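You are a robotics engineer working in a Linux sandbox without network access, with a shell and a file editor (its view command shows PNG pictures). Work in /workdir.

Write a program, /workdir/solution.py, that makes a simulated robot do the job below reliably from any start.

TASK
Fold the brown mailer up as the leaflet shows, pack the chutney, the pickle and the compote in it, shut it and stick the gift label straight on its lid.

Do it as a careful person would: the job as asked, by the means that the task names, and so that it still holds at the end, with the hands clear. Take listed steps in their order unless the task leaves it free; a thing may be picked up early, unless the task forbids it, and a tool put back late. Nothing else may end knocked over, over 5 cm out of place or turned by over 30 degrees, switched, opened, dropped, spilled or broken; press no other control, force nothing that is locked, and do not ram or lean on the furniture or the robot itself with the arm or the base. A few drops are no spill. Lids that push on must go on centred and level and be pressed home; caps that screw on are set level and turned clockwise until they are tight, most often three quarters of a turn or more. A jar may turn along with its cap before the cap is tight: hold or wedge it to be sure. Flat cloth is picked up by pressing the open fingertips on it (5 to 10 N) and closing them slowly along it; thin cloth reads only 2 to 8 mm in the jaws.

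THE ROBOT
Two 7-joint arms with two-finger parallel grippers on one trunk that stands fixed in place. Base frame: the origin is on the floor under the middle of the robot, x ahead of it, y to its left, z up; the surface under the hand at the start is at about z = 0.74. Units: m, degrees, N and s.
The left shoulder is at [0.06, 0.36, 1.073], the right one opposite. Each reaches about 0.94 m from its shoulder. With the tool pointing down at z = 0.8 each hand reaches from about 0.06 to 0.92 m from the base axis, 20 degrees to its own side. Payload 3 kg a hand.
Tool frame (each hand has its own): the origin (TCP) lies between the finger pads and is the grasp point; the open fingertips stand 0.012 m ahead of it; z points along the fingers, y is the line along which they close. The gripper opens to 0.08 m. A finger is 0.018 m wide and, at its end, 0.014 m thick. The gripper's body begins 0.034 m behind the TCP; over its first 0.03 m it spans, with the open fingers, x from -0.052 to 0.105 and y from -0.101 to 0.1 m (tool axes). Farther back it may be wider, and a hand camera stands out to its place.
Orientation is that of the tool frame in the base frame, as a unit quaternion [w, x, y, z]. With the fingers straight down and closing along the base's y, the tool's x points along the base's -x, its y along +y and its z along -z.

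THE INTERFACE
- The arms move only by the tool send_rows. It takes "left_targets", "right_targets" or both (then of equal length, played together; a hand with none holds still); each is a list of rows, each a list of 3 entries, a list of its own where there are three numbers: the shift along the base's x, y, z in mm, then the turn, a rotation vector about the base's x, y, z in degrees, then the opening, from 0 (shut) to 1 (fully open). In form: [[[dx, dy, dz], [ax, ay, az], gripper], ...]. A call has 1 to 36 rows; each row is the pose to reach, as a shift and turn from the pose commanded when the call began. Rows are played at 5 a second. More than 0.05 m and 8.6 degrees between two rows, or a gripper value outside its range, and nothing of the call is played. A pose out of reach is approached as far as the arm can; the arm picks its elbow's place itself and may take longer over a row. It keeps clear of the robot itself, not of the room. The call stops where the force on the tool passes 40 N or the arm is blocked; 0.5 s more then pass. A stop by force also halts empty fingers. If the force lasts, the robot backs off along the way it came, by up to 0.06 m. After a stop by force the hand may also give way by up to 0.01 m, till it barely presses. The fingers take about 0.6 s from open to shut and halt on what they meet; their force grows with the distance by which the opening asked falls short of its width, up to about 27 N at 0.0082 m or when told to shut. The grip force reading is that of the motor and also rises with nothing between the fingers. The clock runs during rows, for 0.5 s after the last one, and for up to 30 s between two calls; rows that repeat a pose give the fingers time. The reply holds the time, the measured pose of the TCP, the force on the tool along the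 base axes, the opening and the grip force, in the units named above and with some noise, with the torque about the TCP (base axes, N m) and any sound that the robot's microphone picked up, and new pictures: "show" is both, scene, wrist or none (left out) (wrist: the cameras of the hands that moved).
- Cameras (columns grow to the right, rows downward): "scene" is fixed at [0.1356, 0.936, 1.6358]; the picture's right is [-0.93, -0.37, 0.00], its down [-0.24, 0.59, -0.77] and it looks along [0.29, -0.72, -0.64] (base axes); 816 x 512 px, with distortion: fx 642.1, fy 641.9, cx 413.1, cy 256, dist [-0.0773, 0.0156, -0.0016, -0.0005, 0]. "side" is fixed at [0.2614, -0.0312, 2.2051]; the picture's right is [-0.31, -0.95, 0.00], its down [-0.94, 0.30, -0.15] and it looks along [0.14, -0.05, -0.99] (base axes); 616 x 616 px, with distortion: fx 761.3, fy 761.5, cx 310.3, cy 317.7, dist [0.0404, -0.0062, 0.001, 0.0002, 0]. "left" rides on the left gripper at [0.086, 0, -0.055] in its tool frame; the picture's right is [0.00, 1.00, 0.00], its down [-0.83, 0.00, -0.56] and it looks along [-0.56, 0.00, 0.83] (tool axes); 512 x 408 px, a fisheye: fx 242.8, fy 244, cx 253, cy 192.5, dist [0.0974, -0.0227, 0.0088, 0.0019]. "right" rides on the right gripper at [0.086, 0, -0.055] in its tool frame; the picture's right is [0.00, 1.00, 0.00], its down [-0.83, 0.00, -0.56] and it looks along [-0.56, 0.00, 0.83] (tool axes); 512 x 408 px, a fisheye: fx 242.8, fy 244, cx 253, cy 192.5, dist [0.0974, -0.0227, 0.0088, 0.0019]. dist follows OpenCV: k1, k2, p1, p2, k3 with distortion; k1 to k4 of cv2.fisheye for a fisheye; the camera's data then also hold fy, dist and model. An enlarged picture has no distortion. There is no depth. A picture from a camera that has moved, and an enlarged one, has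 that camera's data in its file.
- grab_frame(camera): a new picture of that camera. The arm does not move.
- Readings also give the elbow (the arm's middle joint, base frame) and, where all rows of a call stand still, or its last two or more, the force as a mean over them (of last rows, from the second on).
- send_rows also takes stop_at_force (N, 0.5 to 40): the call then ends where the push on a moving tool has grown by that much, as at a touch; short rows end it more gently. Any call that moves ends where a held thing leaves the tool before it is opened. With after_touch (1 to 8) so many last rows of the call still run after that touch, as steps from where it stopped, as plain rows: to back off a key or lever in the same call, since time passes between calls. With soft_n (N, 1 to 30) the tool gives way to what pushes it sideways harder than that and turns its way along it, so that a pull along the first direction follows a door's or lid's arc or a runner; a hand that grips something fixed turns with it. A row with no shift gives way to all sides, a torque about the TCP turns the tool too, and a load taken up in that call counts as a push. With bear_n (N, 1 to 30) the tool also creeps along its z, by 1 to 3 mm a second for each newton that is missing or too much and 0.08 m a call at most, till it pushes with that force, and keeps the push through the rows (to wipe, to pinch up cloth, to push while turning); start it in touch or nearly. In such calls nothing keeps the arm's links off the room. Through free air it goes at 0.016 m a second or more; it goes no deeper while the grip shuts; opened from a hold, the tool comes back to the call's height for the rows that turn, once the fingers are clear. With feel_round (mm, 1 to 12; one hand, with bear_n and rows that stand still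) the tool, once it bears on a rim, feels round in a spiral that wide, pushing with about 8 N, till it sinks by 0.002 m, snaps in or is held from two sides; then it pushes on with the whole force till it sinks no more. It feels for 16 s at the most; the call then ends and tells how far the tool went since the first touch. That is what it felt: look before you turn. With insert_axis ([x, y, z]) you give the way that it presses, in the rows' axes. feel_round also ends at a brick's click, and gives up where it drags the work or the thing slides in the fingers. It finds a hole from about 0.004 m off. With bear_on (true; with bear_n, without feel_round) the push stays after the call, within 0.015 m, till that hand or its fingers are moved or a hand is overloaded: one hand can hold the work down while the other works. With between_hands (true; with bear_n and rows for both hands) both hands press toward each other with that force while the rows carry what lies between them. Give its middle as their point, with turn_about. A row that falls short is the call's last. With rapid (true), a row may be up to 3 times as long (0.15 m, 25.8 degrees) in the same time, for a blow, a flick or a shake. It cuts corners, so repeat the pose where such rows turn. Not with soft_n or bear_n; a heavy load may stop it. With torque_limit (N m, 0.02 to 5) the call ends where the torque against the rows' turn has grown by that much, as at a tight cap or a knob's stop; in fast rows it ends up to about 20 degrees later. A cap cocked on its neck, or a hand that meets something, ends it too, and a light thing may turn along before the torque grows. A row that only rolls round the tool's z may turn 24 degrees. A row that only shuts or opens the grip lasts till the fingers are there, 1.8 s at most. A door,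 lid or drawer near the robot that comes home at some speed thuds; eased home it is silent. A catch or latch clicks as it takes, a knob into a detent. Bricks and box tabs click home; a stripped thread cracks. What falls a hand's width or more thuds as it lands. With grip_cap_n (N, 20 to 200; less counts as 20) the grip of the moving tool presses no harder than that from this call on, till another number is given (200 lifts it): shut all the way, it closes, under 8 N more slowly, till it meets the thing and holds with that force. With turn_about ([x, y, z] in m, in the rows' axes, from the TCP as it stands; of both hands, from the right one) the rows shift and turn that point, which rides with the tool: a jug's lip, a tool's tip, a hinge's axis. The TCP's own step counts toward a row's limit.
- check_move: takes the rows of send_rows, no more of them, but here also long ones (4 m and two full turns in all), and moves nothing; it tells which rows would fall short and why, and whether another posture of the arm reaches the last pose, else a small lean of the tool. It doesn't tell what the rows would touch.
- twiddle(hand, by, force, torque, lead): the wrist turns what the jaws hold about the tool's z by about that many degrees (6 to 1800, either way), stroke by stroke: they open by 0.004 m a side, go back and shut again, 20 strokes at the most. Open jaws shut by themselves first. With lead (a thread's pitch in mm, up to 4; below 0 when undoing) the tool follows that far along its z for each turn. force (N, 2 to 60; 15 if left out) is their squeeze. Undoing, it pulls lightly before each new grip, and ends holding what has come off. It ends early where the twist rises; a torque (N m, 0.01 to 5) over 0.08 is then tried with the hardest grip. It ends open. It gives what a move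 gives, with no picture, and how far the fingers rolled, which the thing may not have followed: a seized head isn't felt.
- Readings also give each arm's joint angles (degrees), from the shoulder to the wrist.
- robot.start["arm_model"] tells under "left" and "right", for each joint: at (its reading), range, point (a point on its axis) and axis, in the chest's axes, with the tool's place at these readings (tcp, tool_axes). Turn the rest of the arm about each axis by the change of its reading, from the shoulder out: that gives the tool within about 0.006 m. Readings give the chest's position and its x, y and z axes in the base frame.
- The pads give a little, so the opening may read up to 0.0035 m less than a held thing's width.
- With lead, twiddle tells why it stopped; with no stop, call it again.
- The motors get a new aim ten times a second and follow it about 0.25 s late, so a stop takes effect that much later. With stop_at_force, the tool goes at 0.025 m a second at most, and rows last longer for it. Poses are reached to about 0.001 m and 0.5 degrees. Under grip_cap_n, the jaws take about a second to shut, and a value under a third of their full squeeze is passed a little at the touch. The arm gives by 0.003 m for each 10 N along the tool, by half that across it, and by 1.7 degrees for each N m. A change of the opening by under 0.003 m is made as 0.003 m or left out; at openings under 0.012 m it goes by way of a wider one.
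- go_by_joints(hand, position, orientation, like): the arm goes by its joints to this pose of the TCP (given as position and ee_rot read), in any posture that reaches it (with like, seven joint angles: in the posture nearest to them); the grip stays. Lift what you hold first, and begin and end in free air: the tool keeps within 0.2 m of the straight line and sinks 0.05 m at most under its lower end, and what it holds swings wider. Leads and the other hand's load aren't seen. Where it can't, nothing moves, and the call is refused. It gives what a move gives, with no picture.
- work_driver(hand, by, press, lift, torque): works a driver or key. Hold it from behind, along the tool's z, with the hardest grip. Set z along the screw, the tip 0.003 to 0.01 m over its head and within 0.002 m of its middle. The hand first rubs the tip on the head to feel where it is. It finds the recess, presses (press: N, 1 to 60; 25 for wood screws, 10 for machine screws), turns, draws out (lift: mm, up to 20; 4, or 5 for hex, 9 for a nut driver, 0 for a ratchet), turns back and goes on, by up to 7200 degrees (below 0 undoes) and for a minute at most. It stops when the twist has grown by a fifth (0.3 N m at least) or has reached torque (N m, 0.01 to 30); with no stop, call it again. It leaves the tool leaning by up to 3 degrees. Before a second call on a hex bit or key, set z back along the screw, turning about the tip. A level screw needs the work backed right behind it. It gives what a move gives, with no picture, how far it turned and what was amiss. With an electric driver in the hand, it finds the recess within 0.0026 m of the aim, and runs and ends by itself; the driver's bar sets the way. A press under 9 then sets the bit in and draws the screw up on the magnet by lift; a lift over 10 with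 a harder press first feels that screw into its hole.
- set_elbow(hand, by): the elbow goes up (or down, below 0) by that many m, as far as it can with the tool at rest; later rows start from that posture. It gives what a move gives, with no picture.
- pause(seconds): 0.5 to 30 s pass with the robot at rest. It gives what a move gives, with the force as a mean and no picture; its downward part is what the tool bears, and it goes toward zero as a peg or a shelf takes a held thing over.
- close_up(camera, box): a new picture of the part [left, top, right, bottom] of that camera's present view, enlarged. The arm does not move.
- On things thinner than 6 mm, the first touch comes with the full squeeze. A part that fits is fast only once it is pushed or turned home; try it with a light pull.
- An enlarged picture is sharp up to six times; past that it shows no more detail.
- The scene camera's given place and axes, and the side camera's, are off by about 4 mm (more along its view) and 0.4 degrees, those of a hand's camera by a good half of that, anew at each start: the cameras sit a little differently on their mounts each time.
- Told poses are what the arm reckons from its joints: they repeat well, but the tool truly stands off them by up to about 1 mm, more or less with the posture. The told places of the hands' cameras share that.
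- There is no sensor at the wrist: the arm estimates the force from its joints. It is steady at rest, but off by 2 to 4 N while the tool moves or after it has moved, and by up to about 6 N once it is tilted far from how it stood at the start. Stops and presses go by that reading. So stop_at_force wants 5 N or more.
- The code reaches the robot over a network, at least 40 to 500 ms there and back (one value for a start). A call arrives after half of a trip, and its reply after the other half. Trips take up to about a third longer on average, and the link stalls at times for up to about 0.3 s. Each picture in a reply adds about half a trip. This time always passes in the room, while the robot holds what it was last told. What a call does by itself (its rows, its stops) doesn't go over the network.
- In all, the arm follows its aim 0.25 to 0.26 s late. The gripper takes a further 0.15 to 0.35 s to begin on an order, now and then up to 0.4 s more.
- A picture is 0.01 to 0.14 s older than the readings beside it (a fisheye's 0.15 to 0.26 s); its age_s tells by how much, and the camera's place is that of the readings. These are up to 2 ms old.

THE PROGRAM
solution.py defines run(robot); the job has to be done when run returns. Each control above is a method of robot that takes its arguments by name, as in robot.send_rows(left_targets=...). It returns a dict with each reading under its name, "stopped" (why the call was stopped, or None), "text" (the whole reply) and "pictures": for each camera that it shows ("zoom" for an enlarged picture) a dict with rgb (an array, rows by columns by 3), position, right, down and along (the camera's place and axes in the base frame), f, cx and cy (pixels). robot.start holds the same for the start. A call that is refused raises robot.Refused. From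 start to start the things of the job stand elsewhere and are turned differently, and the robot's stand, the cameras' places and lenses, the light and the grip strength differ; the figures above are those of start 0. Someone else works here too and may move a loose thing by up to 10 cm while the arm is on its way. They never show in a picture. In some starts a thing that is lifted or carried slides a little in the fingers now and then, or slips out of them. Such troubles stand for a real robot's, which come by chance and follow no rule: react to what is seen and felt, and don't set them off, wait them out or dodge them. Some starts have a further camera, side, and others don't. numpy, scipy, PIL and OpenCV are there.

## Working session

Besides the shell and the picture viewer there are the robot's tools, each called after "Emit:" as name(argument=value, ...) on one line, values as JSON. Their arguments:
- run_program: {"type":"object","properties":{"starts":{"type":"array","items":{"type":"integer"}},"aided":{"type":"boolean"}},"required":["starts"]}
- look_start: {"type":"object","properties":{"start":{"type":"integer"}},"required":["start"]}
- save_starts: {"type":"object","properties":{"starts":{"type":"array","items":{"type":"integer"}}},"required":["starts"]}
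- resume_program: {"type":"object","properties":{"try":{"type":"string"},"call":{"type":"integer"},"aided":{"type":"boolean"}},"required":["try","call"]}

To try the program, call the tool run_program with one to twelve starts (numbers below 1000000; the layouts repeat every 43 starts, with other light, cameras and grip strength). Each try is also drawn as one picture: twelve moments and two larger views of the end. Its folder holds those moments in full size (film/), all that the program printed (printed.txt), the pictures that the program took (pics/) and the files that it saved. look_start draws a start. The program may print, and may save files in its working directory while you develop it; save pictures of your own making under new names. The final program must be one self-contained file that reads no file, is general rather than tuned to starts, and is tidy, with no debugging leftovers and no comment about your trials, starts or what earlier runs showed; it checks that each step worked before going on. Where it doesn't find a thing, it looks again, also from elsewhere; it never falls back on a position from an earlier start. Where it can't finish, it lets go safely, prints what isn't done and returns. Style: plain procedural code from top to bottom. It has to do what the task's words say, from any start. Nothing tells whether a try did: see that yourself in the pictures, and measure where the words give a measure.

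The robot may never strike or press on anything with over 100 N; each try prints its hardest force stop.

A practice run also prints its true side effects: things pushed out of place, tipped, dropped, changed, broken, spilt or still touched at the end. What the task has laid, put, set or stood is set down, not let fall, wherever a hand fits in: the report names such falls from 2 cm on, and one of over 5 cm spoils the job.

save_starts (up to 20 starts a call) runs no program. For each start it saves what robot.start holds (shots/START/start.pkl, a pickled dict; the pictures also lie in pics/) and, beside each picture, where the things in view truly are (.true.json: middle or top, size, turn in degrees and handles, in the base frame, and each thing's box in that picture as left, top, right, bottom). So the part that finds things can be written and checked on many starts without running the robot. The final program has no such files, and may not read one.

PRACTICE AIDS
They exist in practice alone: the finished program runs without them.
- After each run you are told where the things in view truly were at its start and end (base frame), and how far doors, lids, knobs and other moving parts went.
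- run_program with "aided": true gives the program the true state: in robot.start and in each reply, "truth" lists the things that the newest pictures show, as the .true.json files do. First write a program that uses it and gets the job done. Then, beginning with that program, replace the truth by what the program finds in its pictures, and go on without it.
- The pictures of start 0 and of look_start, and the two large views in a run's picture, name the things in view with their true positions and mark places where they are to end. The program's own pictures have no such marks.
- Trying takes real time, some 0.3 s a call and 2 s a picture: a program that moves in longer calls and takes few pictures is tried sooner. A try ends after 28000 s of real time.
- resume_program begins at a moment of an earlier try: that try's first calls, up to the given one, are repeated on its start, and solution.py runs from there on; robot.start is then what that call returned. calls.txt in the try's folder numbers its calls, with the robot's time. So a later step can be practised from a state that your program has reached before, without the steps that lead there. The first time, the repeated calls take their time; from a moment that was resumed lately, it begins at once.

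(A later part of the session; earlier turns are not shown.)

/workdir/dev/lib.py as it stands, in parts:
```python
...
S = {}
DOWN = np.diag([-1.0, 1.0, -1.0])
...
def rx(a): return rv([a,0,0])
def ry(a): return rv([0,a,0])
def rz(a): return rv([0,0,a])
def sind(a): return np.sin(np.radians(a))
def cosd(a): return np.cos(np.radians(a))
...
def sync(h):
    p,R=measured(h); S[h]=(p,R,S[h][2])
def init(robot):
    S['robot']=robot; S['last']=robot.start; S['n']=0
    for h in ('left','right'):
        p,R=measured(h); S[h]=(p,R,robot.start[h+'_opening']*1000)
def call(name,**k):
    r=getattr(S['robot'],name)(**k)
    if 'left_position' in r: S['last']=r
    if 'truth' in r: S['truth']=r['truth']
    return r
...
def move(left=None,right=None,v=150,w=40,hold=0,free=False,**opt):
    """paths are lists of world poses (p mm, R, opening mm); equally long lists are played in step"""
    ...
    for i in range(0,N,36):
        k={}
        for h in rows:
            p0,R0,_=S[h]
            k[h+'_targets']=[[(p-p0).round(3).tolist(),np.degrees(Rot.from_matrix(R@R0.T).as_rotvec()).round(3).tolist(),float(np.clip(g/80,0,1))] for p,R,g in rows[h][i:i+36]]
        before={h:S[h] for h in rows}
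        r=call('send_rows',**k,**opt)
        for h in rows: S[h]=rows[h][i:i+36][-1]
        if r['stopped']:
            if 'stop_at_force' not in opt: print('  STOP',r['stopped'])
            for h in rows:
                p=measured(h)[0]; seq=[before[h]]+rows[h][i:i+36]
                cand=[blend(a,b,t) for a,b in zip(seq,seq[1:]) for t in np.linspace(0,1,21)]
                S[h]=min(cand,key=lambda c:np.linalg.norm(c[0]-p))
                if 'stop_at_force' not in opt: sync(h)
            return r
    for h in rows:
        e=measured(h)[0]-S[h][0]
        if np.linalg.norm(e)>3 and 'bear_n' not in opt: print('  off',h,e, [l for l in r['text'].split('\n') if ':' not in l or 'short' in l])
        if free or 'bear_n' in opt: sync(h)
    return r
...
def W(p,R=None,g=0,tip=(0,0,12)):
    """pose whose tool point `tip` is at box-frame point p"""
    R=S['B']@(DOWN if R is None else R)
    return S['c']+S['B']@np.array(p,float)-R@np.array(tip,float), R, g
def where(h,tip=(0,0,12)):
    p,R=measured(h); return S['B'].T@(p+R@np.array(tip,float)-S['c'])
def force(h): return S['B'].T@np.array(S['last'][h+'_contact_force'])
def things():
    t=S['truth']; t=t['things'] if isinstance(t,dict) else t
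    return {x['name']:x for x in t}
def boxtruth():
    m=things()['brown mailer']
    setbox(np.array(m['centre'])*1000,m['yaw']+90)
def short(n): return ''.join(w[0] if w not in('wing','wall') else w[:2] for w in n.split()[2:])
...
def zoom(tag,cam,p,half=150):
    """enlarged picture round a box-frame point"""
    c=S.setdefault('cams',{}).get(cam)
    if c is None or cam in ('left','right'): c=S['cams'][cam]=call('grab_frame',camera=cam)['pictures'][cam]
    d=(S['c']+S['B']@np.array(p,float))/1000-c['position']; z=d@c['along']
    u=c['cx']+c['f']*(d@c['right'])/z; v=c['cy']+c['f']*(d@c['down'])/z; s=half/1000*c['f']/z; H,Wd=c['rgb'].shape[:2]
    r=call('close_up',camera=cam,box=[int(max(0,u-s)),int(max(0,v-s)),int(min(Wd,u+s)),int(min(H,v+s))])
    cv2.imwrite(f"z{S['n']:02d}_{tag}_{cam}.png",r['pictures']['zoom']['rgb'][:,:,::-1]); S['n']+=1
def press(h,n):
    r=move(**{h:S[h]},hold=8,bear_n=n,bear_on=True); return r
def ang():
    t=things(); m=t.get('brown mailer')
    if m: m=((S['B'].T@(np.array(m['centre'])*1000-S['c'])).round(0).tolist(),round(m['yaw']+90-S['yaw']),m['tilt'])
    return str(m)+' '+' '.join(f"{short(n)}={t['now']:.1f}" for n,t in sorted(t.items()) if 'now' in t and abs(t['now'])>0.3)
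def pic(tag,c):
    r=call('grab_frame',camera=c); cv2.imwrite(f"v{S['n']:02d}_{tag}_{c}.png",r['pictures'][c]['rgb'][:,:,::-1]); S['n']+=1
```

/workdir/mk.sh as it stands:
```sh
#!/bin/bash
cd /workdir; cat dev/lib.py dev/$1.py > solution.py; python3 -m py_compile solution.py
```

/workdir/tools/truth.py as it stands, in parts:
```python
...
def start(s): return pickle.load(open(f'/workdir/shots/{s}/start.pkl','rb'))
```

Emit:
run_program(starts=[27], aided=true)

```text
start 27: the program ran to its end; ended at 49 s after 32 calls; force stops 0; side effects: jam box is still touched; picture: runs/008_start27/film.png
truly, at the start (base frame, m): brown mailer middle [0.475, -0.078, 0.741], turned -90.0 degrees; chutney middle [0.361, 0.209, 0.762], turned 112.0 degrees; brown mailer inside top [0.479, -0.078, 0.743], turned -90.0 degrees; pickle middle [0.619, 0.216, 0.762], turned -152.0 degrees; compote middle [0.414, 0.321, 0.762], turned 88.0 degrees; gift label middle [0.705, -0.345, 0.815], turned -115.0 degrees; brown mailer left inner wall middle [0.474, 0.141, 0.741], turned to 0.0 degrees (shut 90.0, open 0.0); brown mailer left wall top middle [0.474, 0.103, 0.741], turned to 0.0 degrees (shut 90.0, open 0.0); brown mailer left outer wall middle [0.475, 0.065, 0.741], turned to 0.0 degrees (shut 90.0, open 0.0); brown mailer left back ear middle [0.574, 0.058, 0.741], turned to 0.0 degrees (shut 90.0, open 0.0); brown mailer left front ear middle [0.375, 0.057, 0.741], turned to -0.0 degrees (shut 90.0, open 0.0); brown mailer back wall middle [0.576, -0.077, 0.741], turned to -0.0 degrees (shut 90.0, open 0.0); brown mailer right back ear middle [0.575, -0.212, 0.741], turned to 0.0 degrees (shut 90.0, open 0.0); brown mailer left lid wing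 middle [0.676, 0.046, 0.741], turned to 0.0 degrees (shut 90.0, open 0.0); brown mailer right outer wall middle [0.476, -0.221, 0.741], turned to 0.0 degrees (shut 90.0, open 0.0); brown mailer right wall top middle [0.476, -0.258, 0.741], turned to 0.0 degrees (shut 90.0, open 0.0)
truly, at the end (base frame, m): brown mailer middle [0.476, -0.078, 0.741], turned -90.0 degrees; chutney middle [0.361, 0.209, 0.762], turned 112.0 degrees; brown mailer inside top [0.48, -0.078, 0.743], turned -90.0 degrees; pickle middle [0.619, 0.216, 0.762], turned -152.0 degrees; compote middle [0.414, 0.321, 0.762], turned 88.0 degrees; gift label middle [0.705, -0.345, 0.815], turned -115.0 degrees; brown mailer left outer wall middle [0.476, 0.065, 0.742], turned to 0.0 degrees (shut 90.0, open 0.0); brown mailer left wall top middle [0.475, 0.102, 0.742], turned to -0.0 degrees (shut 90.0, open 0.0); brown mailer front wall middle [0.375, -0.079, 0.742], turned to 1.2 degrees (shut 90.0, open 0.0); brown mailer right front ear middle [0.377, -0.214, 0.742], turned to -0.0 degrees (shut 90.0, open 0.0); brown mailer left back ear middle [0.575, 0.057, 0.742], turned to 0.0 degrees (shut 90.0, open 0.0); brown mailer left front ear middle [0.376, 0.056, 0.742], turned to 0.0 degrees (shut 90.0, open 0.0); brown mailer left inner wall middle [0.475, 0.14, 0.742], turned to -0.0 degrees (shut 90.0, open 0.0); brown mailer back wall middle [0.577, -0.078, 0.741], turned to 0.0 degrees (shut 90.0, open 0.0); brown mailer right outer wall middle [0.477, -0.221, 0.741], turned to -0.0 degrees (shut 90.0, open 0.0); brown mailer right wall top middle [0.477, -0.259, 0.741], turned to -0.0 degrees (shut 90.0, open 0.0)
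truly, parts that move: brown mailer left inner wall turns from 90 (shut) to 0 (open) degrees: 0 at the start, 0 to 0 on the way, -0 at the end; brown mailer left wall top turns from 90 (shut) to 0 (open) degrees: 0 at the start, 0 to 0 on the way, -0 at the end; brown mailer left outer wall turns from 90 (shut) to 0 (open) degrees: 0 at the start, 0 to 0 on the way, 0 at the end; brown mailer left back ear turns from 90 (shut) to 0 (open) degrees: 0 at the start, 0 to 0 on the way, 0 at the end; brown mailer left front ear turns from 90 (shut) to 0 (open) degrees: -0 at the start, -0 to -0 on the way, 0 at the end; brown mailer back wall turns from 90 (shut) to 0 (open) degrees: -0 at the start, -0 to -0 on the way, 0 at the end; brown mailer right back ear turns from 90 (shut) to 0 (open) degrees: 0 at the start, 0 to 0 on the way, 0 at the end; brown mailer left lid wing turns from 90 (shut) to 0 (open) degrees: 0 at the start, 0 to 0 on the way, 0 at the end
['brown mailer', 'chutney', 'brown mailer inside', 'pickle', 'compote', 'gift label', 'brown mailer left outer wall', 'brown mailer left wall top', 'brown mailer front wall', 'brown mailer left back ear', 'brown mailer left front ear', 'brown mailer right front ear', 'brown mailer left inner wall', 'brown mailer back wall', 'brown mailer right outer wall', 'brown mailer left lid wing']
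-137 [-137.5  -60.     0.5] [ 1.   0.2 -0.7] ([0.0, 0.0, 1.0], 0, 0) 
-135 [-135.2  -60.1    0.8] [ 0.2  1.6 -0.5] ([0.0, 0.0, 1.0], 0, 0) 
-133.5 [-134.7  -60.1    0.4] [-2.4  1.2  0.5] ([1.0, 0.0, 1.0], 0, 0) 
10 [-132.8  -59.6   12.4] [ 1.4 -0.1 -0.1] ([1.0, 0.0, 1.0], 0, 0) fwa=1.2
20 [-129.5  -59.9   23.1] [ 0.8  0.1 -1.1] ([1.0, 0.0, 1.0], 0, 0) fwa=1.2
30 [-124.9  -60.1   34.4] [-0.2  0.6 -0.4] ([1.0, 0.0, 1.0], 0, 0) fwa=1.2
45 [-114.3  -60.1   47.9] [0.5 1.  0.3] ([1.0, 0.0, 1.0], 0, 0) fwa=1.2
60 [-100.4  -60.2   58.1] [-0.2  0.9 -0.3] ([1.0, 0.0, 1.0], 0, 0) fwa=1.2
  released ([1.0, 0.0, 1.0], 0, 0) fwa=1.2
70 [-82.9 -60.2  45.6] [1.4 0.8 0.6] ([1.0, 0.0, 1.0], 0, 0) fwa=1.2
  released ([1.0, 0.0, 1.0], 0, 0) fwa=1.2
90 [-66.5 -60.3  45.2] [0.1 1.5 0.5] ([1.0, 0.0, 1.0], 0, 0) fwa=1.2
  released ([1.0, 0.0, 1.0], 0, 0) fwa=1.2
105 [-55.1 -59.8  44.6] [ 1.   0.2 -0.5] ([1.0, 0.0, 1.0], 0, 0) fwa=1.2
  released ([1.0, 0.0, 1.0], 0, 0) fwa=1.2
120 [-44.  -60.2  41.2] [1.3 0.6 0. ] ([1.0, 0.0, 1.0], 0, 0) fwa=1.2
  released ([1.0, 0.0, 1.0], 0, 0) fwa=1.2
135 [-35.  -60.1  33.7] [1.2 0.6 0.9] ([1.0, 0.0, 1.0], 0, 0) fwa=1.2
  released ([1.0, 0.0, 1.0], 0, 0) fwa=1.2
([1.0, 0.0, 1.0], 0, 0) fwa=1.2
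```

```bash
cd /workdir; cat > dev/e03.py <<'E'
def run(robot):
    init(robot); S['truth']=robot.start['truth']; boxtruth()
    RL=rz(-90)@DOWN
    R=ry(10)@DOWN; tip=(-9,0,12)
    move(left=W((0,100,120),RL),right=W((-160,-60,120),R,0,tip))
    move(left=W((0,100,8),RL),right=W((-160,-60,30),R,0,tip))
    r=press('left',25)
    pic('a','scene')
    P=lambda x,z,R=R: W((x,-60,z),R,0,tip)
    move(right=P(-145,0.3)); move(right=P(-136,0.3),v=30)
    try:
        r=move(right=S['right'],hold=8,bear_n=9,insert_axis=[1,0,0]); print(r['text'][-600:])
    except robot.Refused as e: print('refused',e)
    print(where('right',tip),force('right'),ang())
    L=-66.5-where('right',tip)[0]-3.5
    def arc(a): return P(-66.5-L*cosd(a),0.3+L*sind(a))
    for a0,a1 in ((0,5),(5,10),(10,20),(20,30),(30,45),(45,60)):
        move(right=[arc(a) for a in np.arange(a0+2.5,a1+1,2.5)]); print(a1,where('right',tip),force('right'),ang())
    pic('b','scene')
    for a in (70,90,105,120,135):
        move(right=P(-125,45),hold=2); print('  released',ang())
        move(right=[P(-66.5-45/np.tan(np.radians(min(a,90))),45)]+([P(-66.5-45*cosd(b),45*sind(b)+1.5) for b in np.arange(95,a+1,5)]),v=60); print(a,where('right',tip),force('right'),ang())
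        move(right=P(-66.5,45))
    move(right=P(-125,45),hold=2); print('  released',ang())
    call('pause',seconds=5); print(ang())
    pic('c','scene')
E
./mk.sh e03
```

```text
(no output)
```

Emit:
run_program(starts=[27], aided=true)

```text
start 27: the program ran to its end; ended at 49 s after 32 calls; force stops 1, the hardest at 40 N; side effects: jam box is still touched; picture: runs/009_start27/film.png
truly, at the start (base frame, m): brown mailer middle [0.475, -0.078, 0.741], turned -90.0 degrees; chutney middle [0.361, 0.209, 0.762], turned 112.0 degrees; brown mailer inside top [0.479, -0.078, 0.743], turned -90.0 degrees; pickle middle [0.619, 0.216, 0.762], turned -152.0 degrees; compote middle [0.414, 0.321, 0.762], turned 88.0 degrees; gift label middle [0.705, -0.345, 0.815], turned -115.0 degrees; brown mailer left inner wall middle [0.474, 0.141, 0.741], turned to 0.0 degrees (shut 90.0, open 0.0); brown mailer left wall top middle [0.474, 0.103, 0.741], turned to 0.0 degrees (shut 90.0, open 0.0); brown mailer left outer wall middle [0.475, 0.065, 0.741], turned to 0.0 degrees (shut 90.0, open 0.0); brown mailer left back ear middle [0.574, 0.058, 0.741], turned to 0.0 degrees (shut 90.0, open 0.0); brown mailer left front ear middle [0.375, 0.057, 0.741], turned to -0.0 degrees (shut 90.0, open 0.0); brown mailer back wall middle [0.576, -0.077, 0.741], turned to -0.0 degrees (shut 90.0, open 0.0); brown mailer right back ear middle [0.575, -0.212, 0.741], turned to 0.0 degrees (shut 90.0, open 0.0); brown mailer left lid wing middle [0.676, 0.046, 0.741], turned to 0.0 degrees (shut 90.0, open 0.0); brown mailer right outer wall middle [0.476, -0.221, 0.741], turned to 0.0 degrees (shut 90.0, open 0.0); brown mailer right wall top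 middle [0.476, -0.258, 0.741], turned to 0.0 degrees (shut 90.0, open 0.0)
truly, at the end (base frame, m): brown mailer middle [0.504, -0.075, 0.742], turned -88.0 degrees; chutney middle [0.361, 0.209, 0.762], turned 112.0 degrees; brown mailer inside top [0.508, -0.075, 0.743], turned -88.0 degrees; pickle middle [0.619, 0.216, 0.762], turned -152.0 degrees; compote middle [0.414, 0.321, 0.762], turned 88.0 degrees; gift label middle [0.705, -0.345, 0.815], turned -115.0 degrees; brown mailer left outer wall middle [0.499, 0.068, 0.742], turned to 0.0 degrees (shut 90.0, open 0.0); brown mailer left front ear middle [0.399, 0.056, 0.742], turned to 0.0 degrees (shut 90.0, open 0.0); brown mailer left wall top middle [0.497, 0.106, 0.742], turned to -0.0 degrees (shut 90.0, open 0.0); brown mailer front wall middle [0.403, -0.079, 0.742], turned to 0.0 degrees (shut 90.0, open 0.0); brown mailer right front ear middle [0.41, -0.214, 0.742], turned to 0.0 degrees (shut 90.0, open 0.0); brown mailer left inner wall middle [0.496, 0.143, 0.742], turned to -0.0 degrees (shut 90.0, open 0.0); brown mailer left back ear middle [0.599, 0.064, 0.742], turned to 0.0 degrees (shut 90.0, open 0.0); brown mailer back wall middle [0.605, -0.071, 0.742], turned to -0.0 degrees (shut 90.0, open 0.0); brown mailer right outer wall middle [0.51, -0.218, 0.742], turned to -0.0 degrees (shut 90.0, open 0.0); brown mailer right wall top middle [0.511, -0.256, 0.742], turned to 0.0 degrees (shut 90.0, open 0.0)
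truly, parts that move: brown mailer left inner wall turns from 90 (shut) to 0 (open) degrees: 0 at the start, 0 to 0 on the way, -0 at the end; brown mailer left wall top turns from 90 (shut) to 0 (open) degrees: 0 at the start, 0 to 0 on the way, -0 at the end; brown mailer left outer wall turns from 90 (shut) to 0 (open) degrees: 0 at the start, 0 to 0 on the way, 0 at the end; brown mailer left back ear turns from 90 (shut) to 0 (open) degrees: 0 at the start, 0 to 0 on the way, 0 at the end; brown mailer left front ear turns from 90 (shut) to 0 (open) degrees: -0 at the start, -0 to -0 on the way, 0 at the end; brown mailer back wall turns from 90 (shut) to 0 (open) degrees: -0 at the start, -0 to -0 on the way, -0 at the end; brown mailer right back ear turns from 90 (shut) to 0 (open) degrees: 0 at the start, 0 to 0 on the way, 0 at the end; brown mailer left lid wing turns from 90 (shut) to 0 (open) degrees: 0 at the start, 0 to 0 on the way, 0 at the end
  STOP stopped in row 4 (left hand): the force on the tool passed its limit at 40 N (the readings are from after the stop); the commanded pose is now the measured one
7, 20.8, -38.8]
left_elbow: [0.2692, 0.2389, 1.2931]
right_position: [0.3594, -0.1382, 0.7541]
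right_ee_rot: [-0.085, -0.001, 0.996, -0.001]
right_contact_force: [-1.2, 1.0, 1.0]
right_mean force: [0.03, 0.42, 0.45]
right_torque: [-0.23, -0.1, -0.19]
right_opening: 0.0
right_grasp_force: 24.9
right_joint angles: [27.7, 20.1, 7.8, 152.8, 10.6, 15.7, 24.7]
right_elbow: [0.2189, -0.2639, 1.342]
right joints allow a turn about the tool's z of: [110.0, -290.0]
chest position: [0.0002, 0.0001, 1.073]
chest axes: [[1.0, 0.0, 0.0], [0.0, 1.0, 0.0], [0.0, 0.0, 1.0]]
stops so far: 1, the hardest at 40 N
[-108.8  -60.2    0.7] [-1.2  1.   1. ] ([25.0, 3.0, 2.0], 2, 0) 
5 [-105.1  -59.3    3.3] [ 0.5 -0.6 -0.5] ([28.0, 3.0, 2.0], 2, 0) 
10 [-105.1  -59.2    7.1] [-0.1 -1.  -0.1] ([28.0, 3.0, 2.0], 2, 0) 
20 [-103.2  -59.4   13.2] [ 1.8 -0.5  0. ] ([28.0, 3.0, 2.0], 2, 0) 
30 [-100.8  -60.1   19. ] [-0.9 -1.5 -0.6] ([28.0, 3.0, 2.0], 2, 0) 
45 [-93.5 -59.5  27.3] [-0.3 -0.9 -0.9] ([28.0, 3.0, 1.0], 2, 0) 
60 [-85.8 -60.2  33.4] [-0.2  0.9 -1.4] ([28.0, 3.0, 2.0], 2, 0) 
  released ([28.0, 3.0, 2.0], 2, 0) 
70 [-83.1 -60.   44.1] [-0.3 -0.3  0.5] ([28.0, 3.0, 2.0], 2, 0) 
  released ([28.0, 3.0, 2.0], 2, 0) 
90 [-66.5 -59.6  44.1] [-0.1  0.8  1. ] ([28.0, 3.0, 2.0], 2, 0) 
  released ([28.0, 3.0, 2.0], 2, 0) 
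105 [-55.2 -60.2  44.8] [0.3 0.5 0.2] ([29.0, 3.0, 2.0], 2, 0) 
  released ([29.0, 3.0, 2.0], 2, 0) 
120 [-44.4 -59.4  40. ] [ 0.8  0.2 -1.5] ([29.0, 3.0, 2.0], 2, 0) 
  released ([29.0, 3.0, 2.0], 2, 0) 
135 [-34.7 -59.9  33. ] [ 1.   0.5 -0.1] ([29.0, 3.0, 1.0], 2, 0) 
  released ([29.0, 3.0, 2.0], 2, 0) 
([29.0, 3.0, 2.0], 2, 0)
```

```bash
cd /workdir; python3 - <<'E'
s=open('dev/e03.py').read()
s=s.replace("r=press('left',25)","move(left=W((0,100,-4),RL),v=15); print(where('left'),force('left'))")
s=s.replace("; print(r['text'][-600:])","")
open('dev/e03.py','w').write(s)
E
./mk.sh e03
```

```text
(no output)
```

Emit:
run_program(starts=[27], aided=true)

```text
start 27: the program ran to its end; ended at 49 s after 32 calls; force stops 0; side effects: jam box is still touched; picture: runs/010_start27/film.png
truly, at the start (base frame, m): brown mailer middle [0.475, -0.078, 0.741], turned -90.0 degrees; chutney middle [0.361, 0.209, 0.762], turned 112.0 degrees; brown mailer inside top [0.479, -0.078, 0.743], turned -90.0 degrees; pickle middle [0.619, 0.216, 0.762], turned -152.0 degrees; compote middle [0.414, 0.321, 0.762], turned 88.0 degrees; gift label middle [0.705, -0.345, 0.815], turned -115.0 degrees; brown mailer left inner wall middle [0.474, 0.141, 0.741], turned to 0.0 degrees (shut 90.0, open 0.0); brown mailer left wall top middle [0.474, 0.103, 0.741], turned to 0.0 degrees (shut 90.0, open 0.0); brown mailer left outer wall middle [0.475, 0.065, 0.741], turned to 0.0 degrees (shut 90.0, open 0.0); brown mailer left back ear middle [0.574, 0.058, 0.741], turned to 0.0 degrees (shut 90.0, open 0.0); brown mailer left front ear middle [0.375, 0.057, 0.741], turned to -0.0 degrees (shut 90.0, open 0.0); brown mailer back wall middle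 [0.576, -0.077, 0.741], turned to -0.0 degrees (shut 90.0, open 0.0); brown mailer right back ear middle [0.575, -0.212, 0.741], turned to 0.0 degrees (shut 90.0, open 0.0); brown mailer left lid wing middle [0.676, 0.046, 0.741], turned to 0.0 degrees (shut 90.0, open 0.0); brown mailer right outer wall middle [0.476, -0.221, 0.741], turned to 0.0 degrees (shut 90.0, open 0.0); brown mailer right wall top middle [0.476, -0.258, 0.741], turned to 0.0 degrees (shut 90.0, open 0.0)
truly, at the end (base frame, m): brown mailer middle [0.486, -0.077, 0.741], turned -86.0 degrees; chutney middle [0.361, 0.209, 0.762], turned 112.0 degrees; brown mailer inside top [0.49, -0.076, 0.743], turned -86.0 degrees; pickle middle [0.619, 0.216, 0.762], turned -152.0 degrees; compote middle [0.414, 0.321, 0.762], turned 88.0 degrees; gift label middle [0.705, -0.345, 0.815], turned -115.0 degrees; brown mailer left outer wall middle [0.476, 0.066, 0.742], turned to 0.6 degrees (shut 90.0, open 0.0); brown mailer left wall top middle [0.474, 0.104, 0.742], turned to 0.0 degrees (shut 90.0, open 0.0); brown mailer front wall middle [0.385, -0.083, 0.742], turned to 0.0 degrees (shut 90.0, open 0.0); brown mailer left front ear middle [0.377, 0.052, 0.742], turned to 0.3 degrees (shut 90.0, open 0.0); brown mailer left back ear middle [0.576, 0.065, 0.742], turned to 0.9 degrees (shut 90.0, open 0.0); brown mailer right front ear middle [0.395, -0.218, 0.742], turned to 0.3 degrees (shut 90.0, open 0.0); brown mailer left inner wall middle [0.471, 0.141, 0.743], turned to 0.0 degrees (shut 90.0, open 0.0); brown mailer back wall middle [0.587, -0.07, 0.741], turned to 0.0 degrees (shut 90.0, open 0.0); brown mailer right outer wall middle [0.495, -0.219, 0.742], turned to 0.1 degrees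 (shut 90.0, open 0.0); brown mailer right wall top middle [0.498, -0.257, 0.742], turned to -0.1 degrees (shut 90.0, open 0.0)
truly, parts that move: brown mailer left inner wall turns from 90 (shut) to 0 (open) degrees: 0 at the start, 0 to 0 on the way, 0 at the end; brown mailer left wall top turns from 90 (shut) to 0 (open) degrees: 0 at the start, 0 to 0 on the way, 0 at the end; brown mailer left outer wall turns from 90 (shut) to 0 (open) degrees: 0 at the start, 0 to 0.6 on the way, 0.6 at the end; brown mailer left back ear turns from 90 (shut) to 0 (open) degrees: 0 at the start, 0 to 1 on the way, 0.9 at the end; brown mailer left front ear turns from 90 (shut) to 0 (open) degrees: -0 at the start, -0 to 0.3 on the way, 0.3 at the end; brown mailer back wall turns from 90 (shut) to 0 (open) degrees: -0 at the start, -0 to -0 on the way, 0 at the end; brown mailer right back ear turns from 90 (shut) to 0 (open) degrees: 0 at the start, 0 to 0 on the way, 0 at the end; brown mailer left lid wing turns from 90 (shut) to 0 (open) degrees: 0 at the start, 0 to 0 on the way, 0 at the end
  off left [-0.1 -0.4  7.3] []
[-0.1 99.6  3.3] [-4.3  3.6 17.1]
[-126.6  -61.9    0.4] [-6.1 -3.   3. ] ([7.0, 1.0, 1.0], 2, 0) 
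5 [-122.5  -60.1    3.8] [-3.9 -6.6 -1.1] ([10.0, 2.0, 1.0], 3, 0) fwa=2.2
10 [-122.   -59.9    8.4] [-3.  -4.3 -1.1] ([10.0, 2.0, 2.0], 3, 0) fwa=5.9
  off right [3.2 2.4 0. ] []
20 [-116.5  -57.6   19.7] [ 1.3 -0.1 -0.7] ([11.0, 2.0, 1.0], 4, 0) lbe=1.0 lowa=0.6
  off right [ 2.7  1.9 -0. ] []
30 [-112.8  -58.1   28.6] [-0.6  0.4 -0.6] ([11.0, 2.0, 1.0], 4, 0) lbe=1.0 lowa=0.6
  off right [3.1 2.5 0.2] []
45 [-103.4  -57.5   40.5] [ 1.1 -0.3 -0.2] ([11.0, 2.0, 1.0], 4, 0) lbe=1.0 lowa=0.6
  off right [3.3 2.  0.3] []
60 [-91.5 -58.   49.6] [ 0.9  1.6 -0.7] ([11.0, 2.0, 1.0], 4, 0) lbe=1.0 lowa=0.6
  off right [3.2 1.5 0. ] []
  released ([11.0, 2.0, 1.0], 4, 0) lbe=1.0 lowa=0.6
  off right [ 2.5  1.8 -0.3] []
70 [-80.4 -58.2  44.7] [ 0.5 -0.8 -1.8] ([11.0, 2.0, 1.0], 4, 0) lbe=1.0 lowa=0.6
  off right [3.  1.5 0. ] []
  off right [3.1 1.  0.4] []
  released ([11.0, 2.0, 1.0], 4, 0) lbe=1.0 lowa=0.6
  off right [ 3.5  1.3 -0.3] []
90 [-63.  -58.7  44.7] [-0.5  0.3  0.2] ([11.0, 2.0, 1.0], 4, 0) lbe=1.0 lowa=0.6
  off right [ 2.9  1.6 -0.1] []
  released ([11.0, 2.0, 1.0], 4, 0) lbe=1.0 lowa=0.6
105 [-52.6 -58.4  45.2] [0.5 0.6 0.1] ([11.0, 2.0, 1.0], 4, 0) lbe=1.0 lowa=0.6
  off right [ 2.8  1.3 -0.7] []
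  off right [ 3.1  1.7 -0.4] []
  released ([11.0, 2.0, 1.0], 4, 0) lbe=1.0 lowa=0.6
  off right [ 3.2  1.6 -0.1] []
120 [-40.8 -58.4  40.4] [0.4 0.7 0.2] ([11.0, 2.0, 1.0], 4, 0) lbe=1.0 lowa=0.6
  off right [ 3.2  1.6 -0.3] []
  off right [2.8 1.7 0.2] []
  released ([11.0, 2.0, 1.0], 4, 0) lbe=1.0 lowa=0.6
  off right [2.9 1.8 0.1] []
135 [-31.8 -58.2  33.4] [ 0.4  1.8 -0.1] ([11.0, 2.0, 1.0], 4, 0) lbe=1.0 lowa=0.6
  off right [ 2.7  1.4 -0.4] []
  off right [3.3 1.4 0.2] []
  released ([11.0, 2.0, 1.0], 4, 0) lbe=1.0 lowa=0.6
([11.0, 1.0, 1.0], 4, 0) lbe=0.9 lowa=0.6
```

```bash
cd /workdir; python3 - <<'E'
s=open('dev/lib.py').read()
s=s.replace("if np.linalg.norm(e)>3 and 'bear_n' not in opt:","if np.linalg.norm(e)>9 and 'bear_n' not in opt:")
open('dev/lib.py','w').write(s)
E
cat > dev/e04.py <<'E'
def run(robot):
    init(robot); S['truth']=robot.start['truth']; boxtruth()
    RL=rz(-90)@DOWN; RR=rz(90)@DOWN
    R=rx(-10)@RR; tip=(-9,0,12)
    P=lambda y,z,R=R: W((-92,y,z),R,0,tip)
    move(left=W((-92,95,120),RL),right=P(-180,120))
    pic('a','scene'); print([short(n) for n in things()])
    move(left=W((-92,95,8),RL),right=P(-180,30))
    move(left=W((-92,95,-5),RL),v=15); print(where('left'),force('left'))
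    move(right=P(-175,0.3))
    for y in (-168,-166,-164,-162.5):
        move(right=P(y,0.3),v=20); print(y,where('right',tip),force('right'),ang())
    L=162.5-105
    def arc(a): return P(-105-L*cosd(a),0.3+L*sind(a))
    for a0,a1 in ((0,5),(5,10),(10,20),(20,30),(30,45),(45,60)):
        move(right=[arc(a) for a in np.arange(a0+2.5,a1+1,2.5)]); print(a1,where('right',tip),force('right'),ang())
    zoom('b','scene',(-92,-120,40),120)
    for a in (70,90,105,120,135):
        move(right=P(-165,40),hold=2); print('  released',ang())
        move(right=[P(-105-40/np.tan(np.radians(min(a,90))),40)]+([P(-105-40*cosd(b),40*sind(b)+1.5) for b in np.arange(95,a+1,5)]),v=60); print(a,where('right',tip),force('right'),ang())
        move(right=P(-105,40))
    move(right=P(-165,40),hold=2); print('  released',ang())
    call('pause',seconds=5); print(ang())
E
./mk.sh e04
```

```text
(no output)
```

Emit:
run_program(starts=[27], aided=true)

```text
start 27: the program ran to its end; ended at 50 s after 34 calls; force stops 0; side effects: jam box front is still touched; picture: runs/011_start27/film.png
truly, at the start (base frame, m): brown mailer middle [0.475, -0.078, 0.741], turned -90.0 degrees; chutney middle [0.361, 0.209, 0.762], turned 112.0 degrees; brown mailer inside top [0.479, -0.078, 0.743], turned -90.0 degrees; pickle middle [0.619, 0.216, 0.762], turned -152.0 degrees; compote middle [0.414, 0.321, 0.762], turned 88.0 degrees; gift label middle [0.705, -0.345, 0.815], turned -115.0 degrees; brown mailer left inner wall middle [0.474, 0.141, 0.741], turned to 0.0 degrees (shut 90.0, open 0.0); brown mailer left wall top middle [0.474, 0.103, 0.741], turned to 0.0 degrees (shut 90.0, open 0.0); brown mailer left outer wall middle [0.475, 0.065, 0.741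], turned to 0.0 degrees (shut 90.0, open 0.0); brown mailer left back ear middle [0.574, 0.058, 0.741], turned to 0.0 degrees (shut 90.0, open 0.0); brown mailer left front ear middle [0.375, 0.057, 0.741], turned to -0.0 degrees (shut 90.0, open 0.0); brown mailer back wall middle [0.576, -0.077, 0.741], turned to -0.0 degrees (shut 90.0, open 0.0); brown mailer right back ear middle [0.575, -0.212, 0.741], turned to 0.0 degrees (shut 90.0, open 0.0); brown mailer left lid wing middle [0.676, 0.046, 0.741], turned to 0.0 degrees (shut 90.0, open 0.0); brown mailer right outer wall middle [0.476, -0.221, 0.741], turned to 0.0 degrees (shut 90.0, open 0.0); brown mailer right wall top middle [0.476, -0.258, 0.741], turned to 0.0 degrees (shut 90.0, open 0.0)
truly, at the end (base frame, m): brown mailer middle [0.476, -0.078, 0.742], turned -90.0 degrees; chutney middle [0.361, 0.209, 0.762], turned 112.0 degrees; brown mailer inside top [0.48, -0.078, 0.743], turned -90.0 degrees; pickle middle [0.619, 0.216, 0.762], turned -152.0 degrees; compote middle [0.414, 0.321, 0.762], turned 88.0 degrees; gift label middle [0.705, -0.345, 0.815], turned -115.0 degrees; brown mailer left front ear middle [0.376, 0.057, 0.742], turned to 0.0 degrees (shut 90.0, open 0.0); brown mailer right front ear middle [0.376, -0.213, 0.742], turned to 0.7 degrees (shut 90.0, open 0.0); brown mailer front wall middle [0.375, -0.078, 0.742], turned to -0.0 degrees (shut 90.0, open 0.0); brown mailer left outer wall middle [0.476, 0.065, 0.742], turned to 0.0 degrees (shut 90.0, open 0.0); brown mailer right wall top middle [0.476, -0.259, 0.742], turned to -0.0 degrees (shut 90.0, open 0.0); brown mailer right outer wall middle [0.476, -0.221, 0.742], turned to -0.0 degrees (shut 90.0, open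 0.0); brown mailer right inner wall middle [0.476, -0.296, 0.742], turned to -0.0 degrees (shut 90.0, open 0.0); brown mailer left wall top middle [0.476, 0.103, 0.742], turned to -0.0 degrees (shut 90.0, open 0.0); brown mailer left inner wall middle [0.475, 0.14, 0.742], turned to -0.0 degrees (shut 90.0, open 0.0); brown mailer left back ear middle [0.575, 0.057, 0.742], turned to 0.0 degrees (shut 90.0, open 0.0)
truly, parts that move: brown mailer left inner wall turns from 90 (shut) to 0 (open) degrees: 0 at the start, 0 to 0 on the way, -0 at the end; brown mailer left wall top turns from 90 (shut) to 0 (open) degrees: 0 at the start, 0 to 0 on the way, -0 at the end; brown mailer left outer wall turns from 90 (shut) to 0 (open) degrees: 0 at the start, 0 to 0 on the way, 0 at the end; brown mailer left back ear turns from 90 (shut) to 0 (open) degrees: 0 at the start, 0 to 0 on the way, 0 at the end; brown mailer left front ear turns from 90 (shut) to 0 (open) degrees: -0 at the start, -0 to -0 on the way, 0 at the end; brown mailer back wall turns from 90 (shut) to 0 (open) degrees: -0 at the start, -0 to -0 on the way, -0 at the end; brown mailer right back ear turns from 90 (shut) to 0 (open) degrees: 0 at the start, 0 to 0 on the way, 0 at the end; brown mailer left lid wing turns from 90 (shut) to 0 (open) degrees: 0 at the start, 0 to 0 on the way, 0 at the end
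['', '', 'i', '', '', '', 'lfe', 'rfe', 'rwat', 'fwa', 'riwa', 'lowa', 'rowa', 'lwat', 'liwa', 'lbe']
[-91.9  95.    3.1] [-4.7  4.6 21.5]
-168 [ -92.1 -168.2    0.6] [1.5 0.6 0.8] ([0.0, 0.0, 2.0], 0, 0) 
-166 [ -92.3 -167.9    0.7] [ 2.9 -3.5 -0.2] ([0.0, 0.0, 2.0], 0, 0) 
-164 [ -92.2 -167.5    0.8] [  2.4 -10.1   0.9] ([0.0, 0.0, 2.0], 0, 0) 
-162.5 [ -92.3 -167.3    0.8] [  2.8 -14.3   2. ] ([0.0, 0.0, 2.0], 0, 0) 
5 [ -92.9 -166.8    5.4] [  0.2 -12.6   1. ] ([0.0, 0.0, 2.0], 0, 0) rfe=4.5
10 [ -92.8 -166.4   10.1] [  1.2 -12.3  -0.1] ([0.0, 0.0, 2.0], 0, 0) rfe=8.9
20 [ -92.4 -159.    19.9] [ 0.5 -1.1  0. ] ([1.0, 0.0, 2.0], 0, 0) rfe=0.7
30 [ -92.2 -154.3   29.2] [ 0.1 -0.3  0.3] ([1.0, 0.0, 2.0], 0, 0) rfe=0.7
45 [ -92.2 -145.7   41. ] [ 1.3 -0.6  0.6] ([1.0, 0.0, 2.0], 0, 0) rfe=0.7
60 [ -92.7 -133.9   50.6] [ 1.9 -1.5 -0.5] ([1.0, 0.0, 2.0], 0, 0) rfe=0.7
  released ([1.0, 0.0, 2.0], 0, 0) rfe=0.7
70 [ -92.8 -119.5   40.5] [ 1.7 -0.5  0.3] ([1.0, 0.0, 2.0], 0, 0) rfe=0.7
  released ([1.0, 0.0, 2.0], 0, 0) rfe=0.7
90 [ -92.3 -104.7   40.6] [ 2.3 -1.7  1.2] ([1.0, 0.0, 2.0], 0, 0) rfe=0.7
  released ([1.0, 0.0, 2.0], 0, 0) rfe=0.7
105 [-92.3 -94.4  40.2] [ 1.2 -2.  -0.2] ([1.0, 0.0, 2.0], 0, 0) rfe=0.7
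  released ([1.0, 0.0, 2.0], 0, 0) rfe=0.7
120 [-92.1 -84.8  36.6] [1.3 0.1 0.5] ([1.0, 0.0, 2.0], 0, 0) rfe=0.7
  released ([1.0, 0.0, 2.0], 0, 0) rfe=0.7
135 [-92.6 -76.6  30.1] [ 2.5 -0.6  3.9] ([1.0, 0.0, 2.0], 0, 0) rfe=0.7
  released ([1.0, 0.0, 2.0], 0, 0) rfe=0.7
([1.0, 0.0, 2.0], 0, 0) rfe=0.7
```

```bash
cd /workdir; cat > dev/e04.py <<'E'
def run(robot):
    init(robot); S['truth']=robot.start['truth']; boxtruth()
    RL=rz(-90)@DOWN; RR=rz(90)@DOWN
    tip=(-9,0,12)
    P=lambda y,z,t=10: W((-92,y,z),rx(-t)@RR,0,tip)
    move(left=W((-92,95,120),RL),right=P(-180,120))
    pic('a','scene')
    move(left=W((-92,95,8),RL),right=P(-180,30))
    move(left=W((-92,95,-5),RL),v=15)
    ear=lambda: things()['brown mailer right front ear']['now']
    for name,L,t0,dt,dz in (('soft',60,10,0,0),('follow',59.5,10,0.7,0),('t25',59.5,25,0,0),('t5',59.5,5,-0.3,0)):
        move(right=P(-178,15,t0)); move(right=P(-175,0.3,t0)); move(right=P(-105-L,0.3,t0),v=20); print(name,where('right',tip),force('right'),ang())
        for a in (5,10,13,16,20,25,30,40,50):
            move(right=P(-105-L*cosd(a),0.3+L*sind(a),t0+dt*a),v=25); p=where('right',tip); e=ear()
            print('  ',a,e,'r=%.1f s=%.1f'%(-(p[1]+105)*cosd(e)+(p[2]-1.5)*sind(e),(p[1]+105)*sind(e)+(p[2]-1.5)*cosd(e)),force('right'))
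            if e<a/2: break
        else: break
        move(right=P(-180,40,t0))
    else: return
    move(right=P(-105-L*cosd(60),0.3+L*sind(60),10))
    for a in (70,90,105,120,135):
        move(right=P(-170,50),hold=2); move(right=P(-170,40)); print('  released',ang())
        move(right=[P(-105-40/np.tan(np.radians(min(a,90))),40)]+([P(-105-40*cosd(b),40*sind(b)+1.5) for b in np.arange(95,a+1,5)]),v=60); print(a,where('right',tip),force('right'),ang())
        move(right=P(-105,40))
    move(right=P(-165,40),hold=2); print('  released',ang())
    call('pause',seconds=5); print(ang())
E
./mk.sh e04
```

```text
(no output)
```

Emit:
run_program(starts=[27], aided=true)

```text
start 27: the program ran to its end; ended at 64 s after 48 calls; force stops 0; side effects: jam box front is still touched; picture: runs/012_start27/film.png
truly, at the start (base frame, m): brown mailer middle [0.475, -0.078, 0.741], turned -90.0 degrees; chutney middle [0.361, 0.209, 0.762], turned 112.0 degrees; brown mailer inside top [0.479, -0.078, 0.743], turned -90.0 degrees; pickle middle [0.619, 0.216, 0.762], turned -152.0 degrees; compote middle [0.414, 0.321, 0.762], turned 88.0 degrees; gift label middle [0.705, -0.345, 0.815], turned -115.0 degrees; brown mailer left inner wall middle [0.474, 0.141, 0.741], turned to 0.0 degrees (shut 90.0, open 0.0); brown mailer left wall top middle [0.474, 0.103, 0.741], turned to 0.0 degrees (shut 90.0, open 0.0); brown mailer left outer wall middle [0.475, 0.065, 0.741], turned to 0.0 degrees (shut 90.0, open 0.0); brown mailer left back ear middle [0.574, 0.058, 0.741], turned to 0.0 degrees (shut 90.0, open 0.0); brown mailer left front ear middle [0.375, 0.057, 0.741], turned to -0.0 degrees (shut 90.0, open 0.0); brown mailer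 back wall middle [0.576, -0.077, 0.741], turned to -0.0 degrees (shut 90.0, open 0.0); brown mailer right back ear middle [0.575, -0.212, 0.741], turned to 0.0 degrees (shut 90.0, open 0.0); brown mailer left lid wing middle [0.676, 0.046, 0.741], turned to 0.0 degrees (shut 90.0, open 0.0); brown mailer right outer wall middle [0.476, -0.221, 0.741], turned to 0.0 degrees (shut 90.0, open 0.0); brown mailer right wall top middle [0.476, -0.258, 0.741], turned to 0.0 degrees (shut 90.0, open 0.0)
truly, at the end (base frame, m): brown mailer middle [0.475, -0.079, 0.742], turned -90.0 degrees; chutney middle [0.361, 0.209, 0.762], turned 112.0 degrees; brown mailer inside top [0.479, -0.079, 0.743], turned -90.0 degrees; pickle middle [0.619, 0.216, 0.762], turned -152.0 degrees; compote middle [0.414, 0.321, 0.762], turned 88.0 degrees; gift label middle [0.705, -0.345, 0.815], turned -115.0 degrees; brown mailer left front ear middle [0.376, 0.056, 0.742], turned to 0.0 degrees (shut 90.0, open 0.0); brown mailer right front ear middle [0.376, -0.212, 0.75], turned to 16.2 degrees (shut 90.0, open 0.0); brown mailer front wall middle [0.375, -0.079, 0.742], turned to -0.0 degrees (shut 90.0, open 0.0); brown mailer right wall top middle [0.475, -0.26, 0.742], turned to -0.0 degrees (shut 90.0, open 0.0); brown mailer left outer wall middle [0.476, 0.064, 0.742], turned to 0.0 degrees (shut 90.0, open 0.0); brown mailer right outer wall middle [0.475, -0.222, 0.742], turned to -0.0 degrees (shut 90.0, open 0.0); brown mailer right inner wall middle [0.475, -0.297, 0.742], turned to -0.0 degrees (shut 90.0, open 0.0); brown mailer left wall top middle [0.476, 0.102, 0.742], turned to -0.0 degrees (shut 90.0, open 0.0); brown mailer left inner wall middle [0.476, 0.139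, 0.742], turned to -0.0 degrees (shut 90.0, open 0.0); brown mailer left back ear middle [0.575, 0.056, 0.742], turned to 0.0 degrees (shut 90.0, open 0.0)
truly, parts that move: brown mailer left inner wall turns from 90 (shut) to 0 (open) degrees: 0 at the start, 0 to 0 on the way, -0 at the end; brown mailer left wall top turns from 90 (shut) to 0 (open) degrees: 0 at the start, 0 to 0 on the way, -0 at the end; brown mailer left outer wall turns from 90 (shut) to 0 (open) degrees: 0 at the start, 0 to 0 on the way, 0 at the end; brown mailer left back ear turns from 90 (shut) to 0 (open) degrees: 0 at the start, 0 to 0 on the way, 0 at the end; brown mailer left front ear turns from 90 (shut) to 0 (open) degrees: -0 at the start, -0 to -0 on the way, 0 at the end; brown mailer back wall turns from 90 (shut) to 0 (open) degrees: -0 at the start, -0 to -0 on the way, -0 at the end; brown mailer right back ear turns from 90 (shut) to 0 (open) degrees: 0 at the start, 0 to 0 on the way, 0 at the end; brown mailer left lid wing turns from 90 (shut) to 0 (open) degrees: 0 at the start, 0 to 0 on the way, 0 at the end
soft [ -91.9 -167.4    0.8] [ 3.9 -8.8  3.7] ([0.0, 0.0, 2.0], 0, 0) 
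   5 4.1 r=62.2 s=-0.6 [ 2.  -7.3  1.6]
   10 9.3 r=62.3 s=-0.6 [ 0.9 -7.8  1. ]
   13 12.1 r=62.1 s=-0.4 [ 0.5 -8.1  0.7]
   16 14.7 r=62.0 s=-0.7 [ 3.7 -6.4 -0.5]
   20 0.0 r=56.2 s=19.2 [3.  0.9 0. ]
follow [ -91.6 -167.5    0.9] [  2.6 -10.3   1.5] ([0.0, 0.0, 2.0], 0, 0) 
   5 4.6 r=62.3 s=-0.7 [ 2.4 -9.5  0.5]
   10 9.2 r=62.4 s=-0.8 [  1.2 -10.9   2. ]
   13 12.6 r=62.3 s=-0.8 [ 1.7 -5.4 -1. ]
   16 15.2 r=62.3 s=-0.9 [  0.1 -11.1   0.7]
   20 19.4 r=62.4 s=-0.7 [ 3.8 -9.5  1.7]
   25 24.1 r=62.1 s=-0.8 [ 1.8 -9.1  1.7]
   30 29.0 r=62.3 s=-0.7 [  0.9 -10.5   5.6]
   40 39.4 r=61.9 s=-0.7 [ 0.4 -9.1  5.5]
  off right [ -0.4 -11.3  -5.3] ['right hand out of reach, approached as far as the arm can: row 2 (row 2: the arm would meet the other arm; short by 0.006 m and 4.0 degrees)']
   50 39.7 r=61.8 s=-0.8 [  1.4 -10.1   6. ]
  off right [ 0.1 -8.  -5.5] []
  off right [-0.5 -7.7 -5.9] []
  off right [-0.2 -8.  -6. ] []
  released ([0.0, 0.0, 2.0], 0, 0) rfe=16.2
  off right [-0.1 -7.3 -6. ] []
70 [ -92.1 -125.4   34.8] [1.2 1.2 1.6] ([0.0, 0.0, 2.0], 0, 0) rfe=16.2
  off right [-0.3 -7.9 -6.1] []
  off right [-0.6 -7.4 -5.6] []
  off right [-0.6 -8.3 -5.6] []
  released ([0.0, 0.0, 2.0], 0, 0) rfe=16.2
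  off right [-0.6 -7.4 -6.4] []
90 [ -92.6 -111.1   34.4] [ 1.9 -0.9 -0.4] ([0.0, 0.0, 2.0], 0, 0) rfe=16.2
  off right [-0.5 -7.6 -6.3] []
  off right [-0.4 -7.3 -5.7] []
  off right [-0.7 -8.1 -5.7] []
  released ([0.0, 0.0, 2.0], 0, 0) rfe=16.2
  off right [-0.4 -7.8 -5.9] []
105 [ -92.4 -101.1   35. ] [ 0.9 -0.9  0.2] ([0.0, 0.0, 2.0], 0, 0) rfe=16.2
  off right [-0.5 -8.4 -6.4] []
  off right [-0.5 -7.6 -6.5] []
  off right [-0.2 -7.7 -6. ] []
  released ([0.0, 0.0, 2.0], 0, 0) rfe=16.2
  off right [-0.5 -7.6 -5.8] []
120 [-92.5 -91.3  31.1] [1.9 0.9 2.9] ([0.0, -1.0, 2.0], 0, 0) rfe=16.2
  off right [-0.5 -7.5 -5.9] []
  off right [-0.3 -7.6 -6.4] []
  off right [-0.6 -8.2 -6.3] []
  released ([0.0, -1.0, 2.0], 0, 0) rfe=16.2
  off right [-0.1 -8.4 -6.1] []
135 [-92.1 -83.7  24.5] [ 0.8 -1.7  1.8] ([0.0, -1.0, 2.0], 0, 0) rfe=16.2
  off right [-0.2 -8.1 -5.5] []
  off right [-0.7 -7.6 -5.5] []
  released ([0.0, -1.0, 2.0], 0, 0) rfe=16.2
([0.0, -1.0, 2.0], 0, 0) rfe=16.2
```

```bash
cd /workdir
python3 - <<'E'
s=open('dev/lib.py').read()
s=s.replace("""        if r['stopped']:
""","""        bad=[l for l in r['text'].split('\\n') if 'out of reach' in l]
        if bad:
            print('  SHORT',bad)
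            for h in rows:
                if any(l.startswith(h) for l in bad): sync(h)
        if r['stopped']:
""")
open('dev/lib.py','w').write(s)
E
cat > dev/e05.py <<'E'
def run(robot):
    init(robot); S['truth']=robot.start['truth']; boxtruth()
    RL=rx(-25)@rz(-90)@DOWN; RR=rz(90)@DOWN
    tip=(-9,0,12)
    P=lambda y,z,t=10: W((-92,y,z),rx(-t)@RR,0,tip)
    move(left=W((-92,90,120),RL,0,(9,0,12)),right=P(-180,120))
    pic('a','scene')
    move(left=W((-92,90,8),RL,0,(9,0,12)),right=P(-180,30))
    move(left=W((-92,90,-4),RL,0,(9,0,12)),v=15); print(force('left'))
    L=59.5
    move(right=P(-175,0.3)); move(right=P(-105-L,0.3),v=20); print(where('right',tip),force('right'),ang())
    move(right=[P(-105-L*cosd(a),0.3+L*sind(a),10+0.7*a) for a in np.arange(5,41,5)]); print(ang())
    move(right=P(-175,45,30)); print('released',ang())
    move(right=[P(-185,20,-20),P(-172,10,-25)]); print('released',ang())
    move(right=[P(-105-50*cosd(a),50*sind(a),-25) for a in (15,25,35,45,55)]); print(ang())
    for a in (55,70,90,105,120,135,150):
        move(right=[P(-105-40/np.tan(np.radians(min(a,90))),40,-25)]+([P(-105-40*cosd(b),40*sind(b)+1.5,0) for b in np.arange(95,a+1,5)]),v=60); print(a,where('right',tip),force('right'),ang())
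        move(right=P(-105,45,-25) if a>90 else S['right'])
        move(right=P(-175,40,-25),hold=2); print('  released',ang())
    call('pause',seconds=5); print(ang())
    call('pause',seconds=10); print(ang())
E
./mk.sh e05
```

```text
(no output)
```

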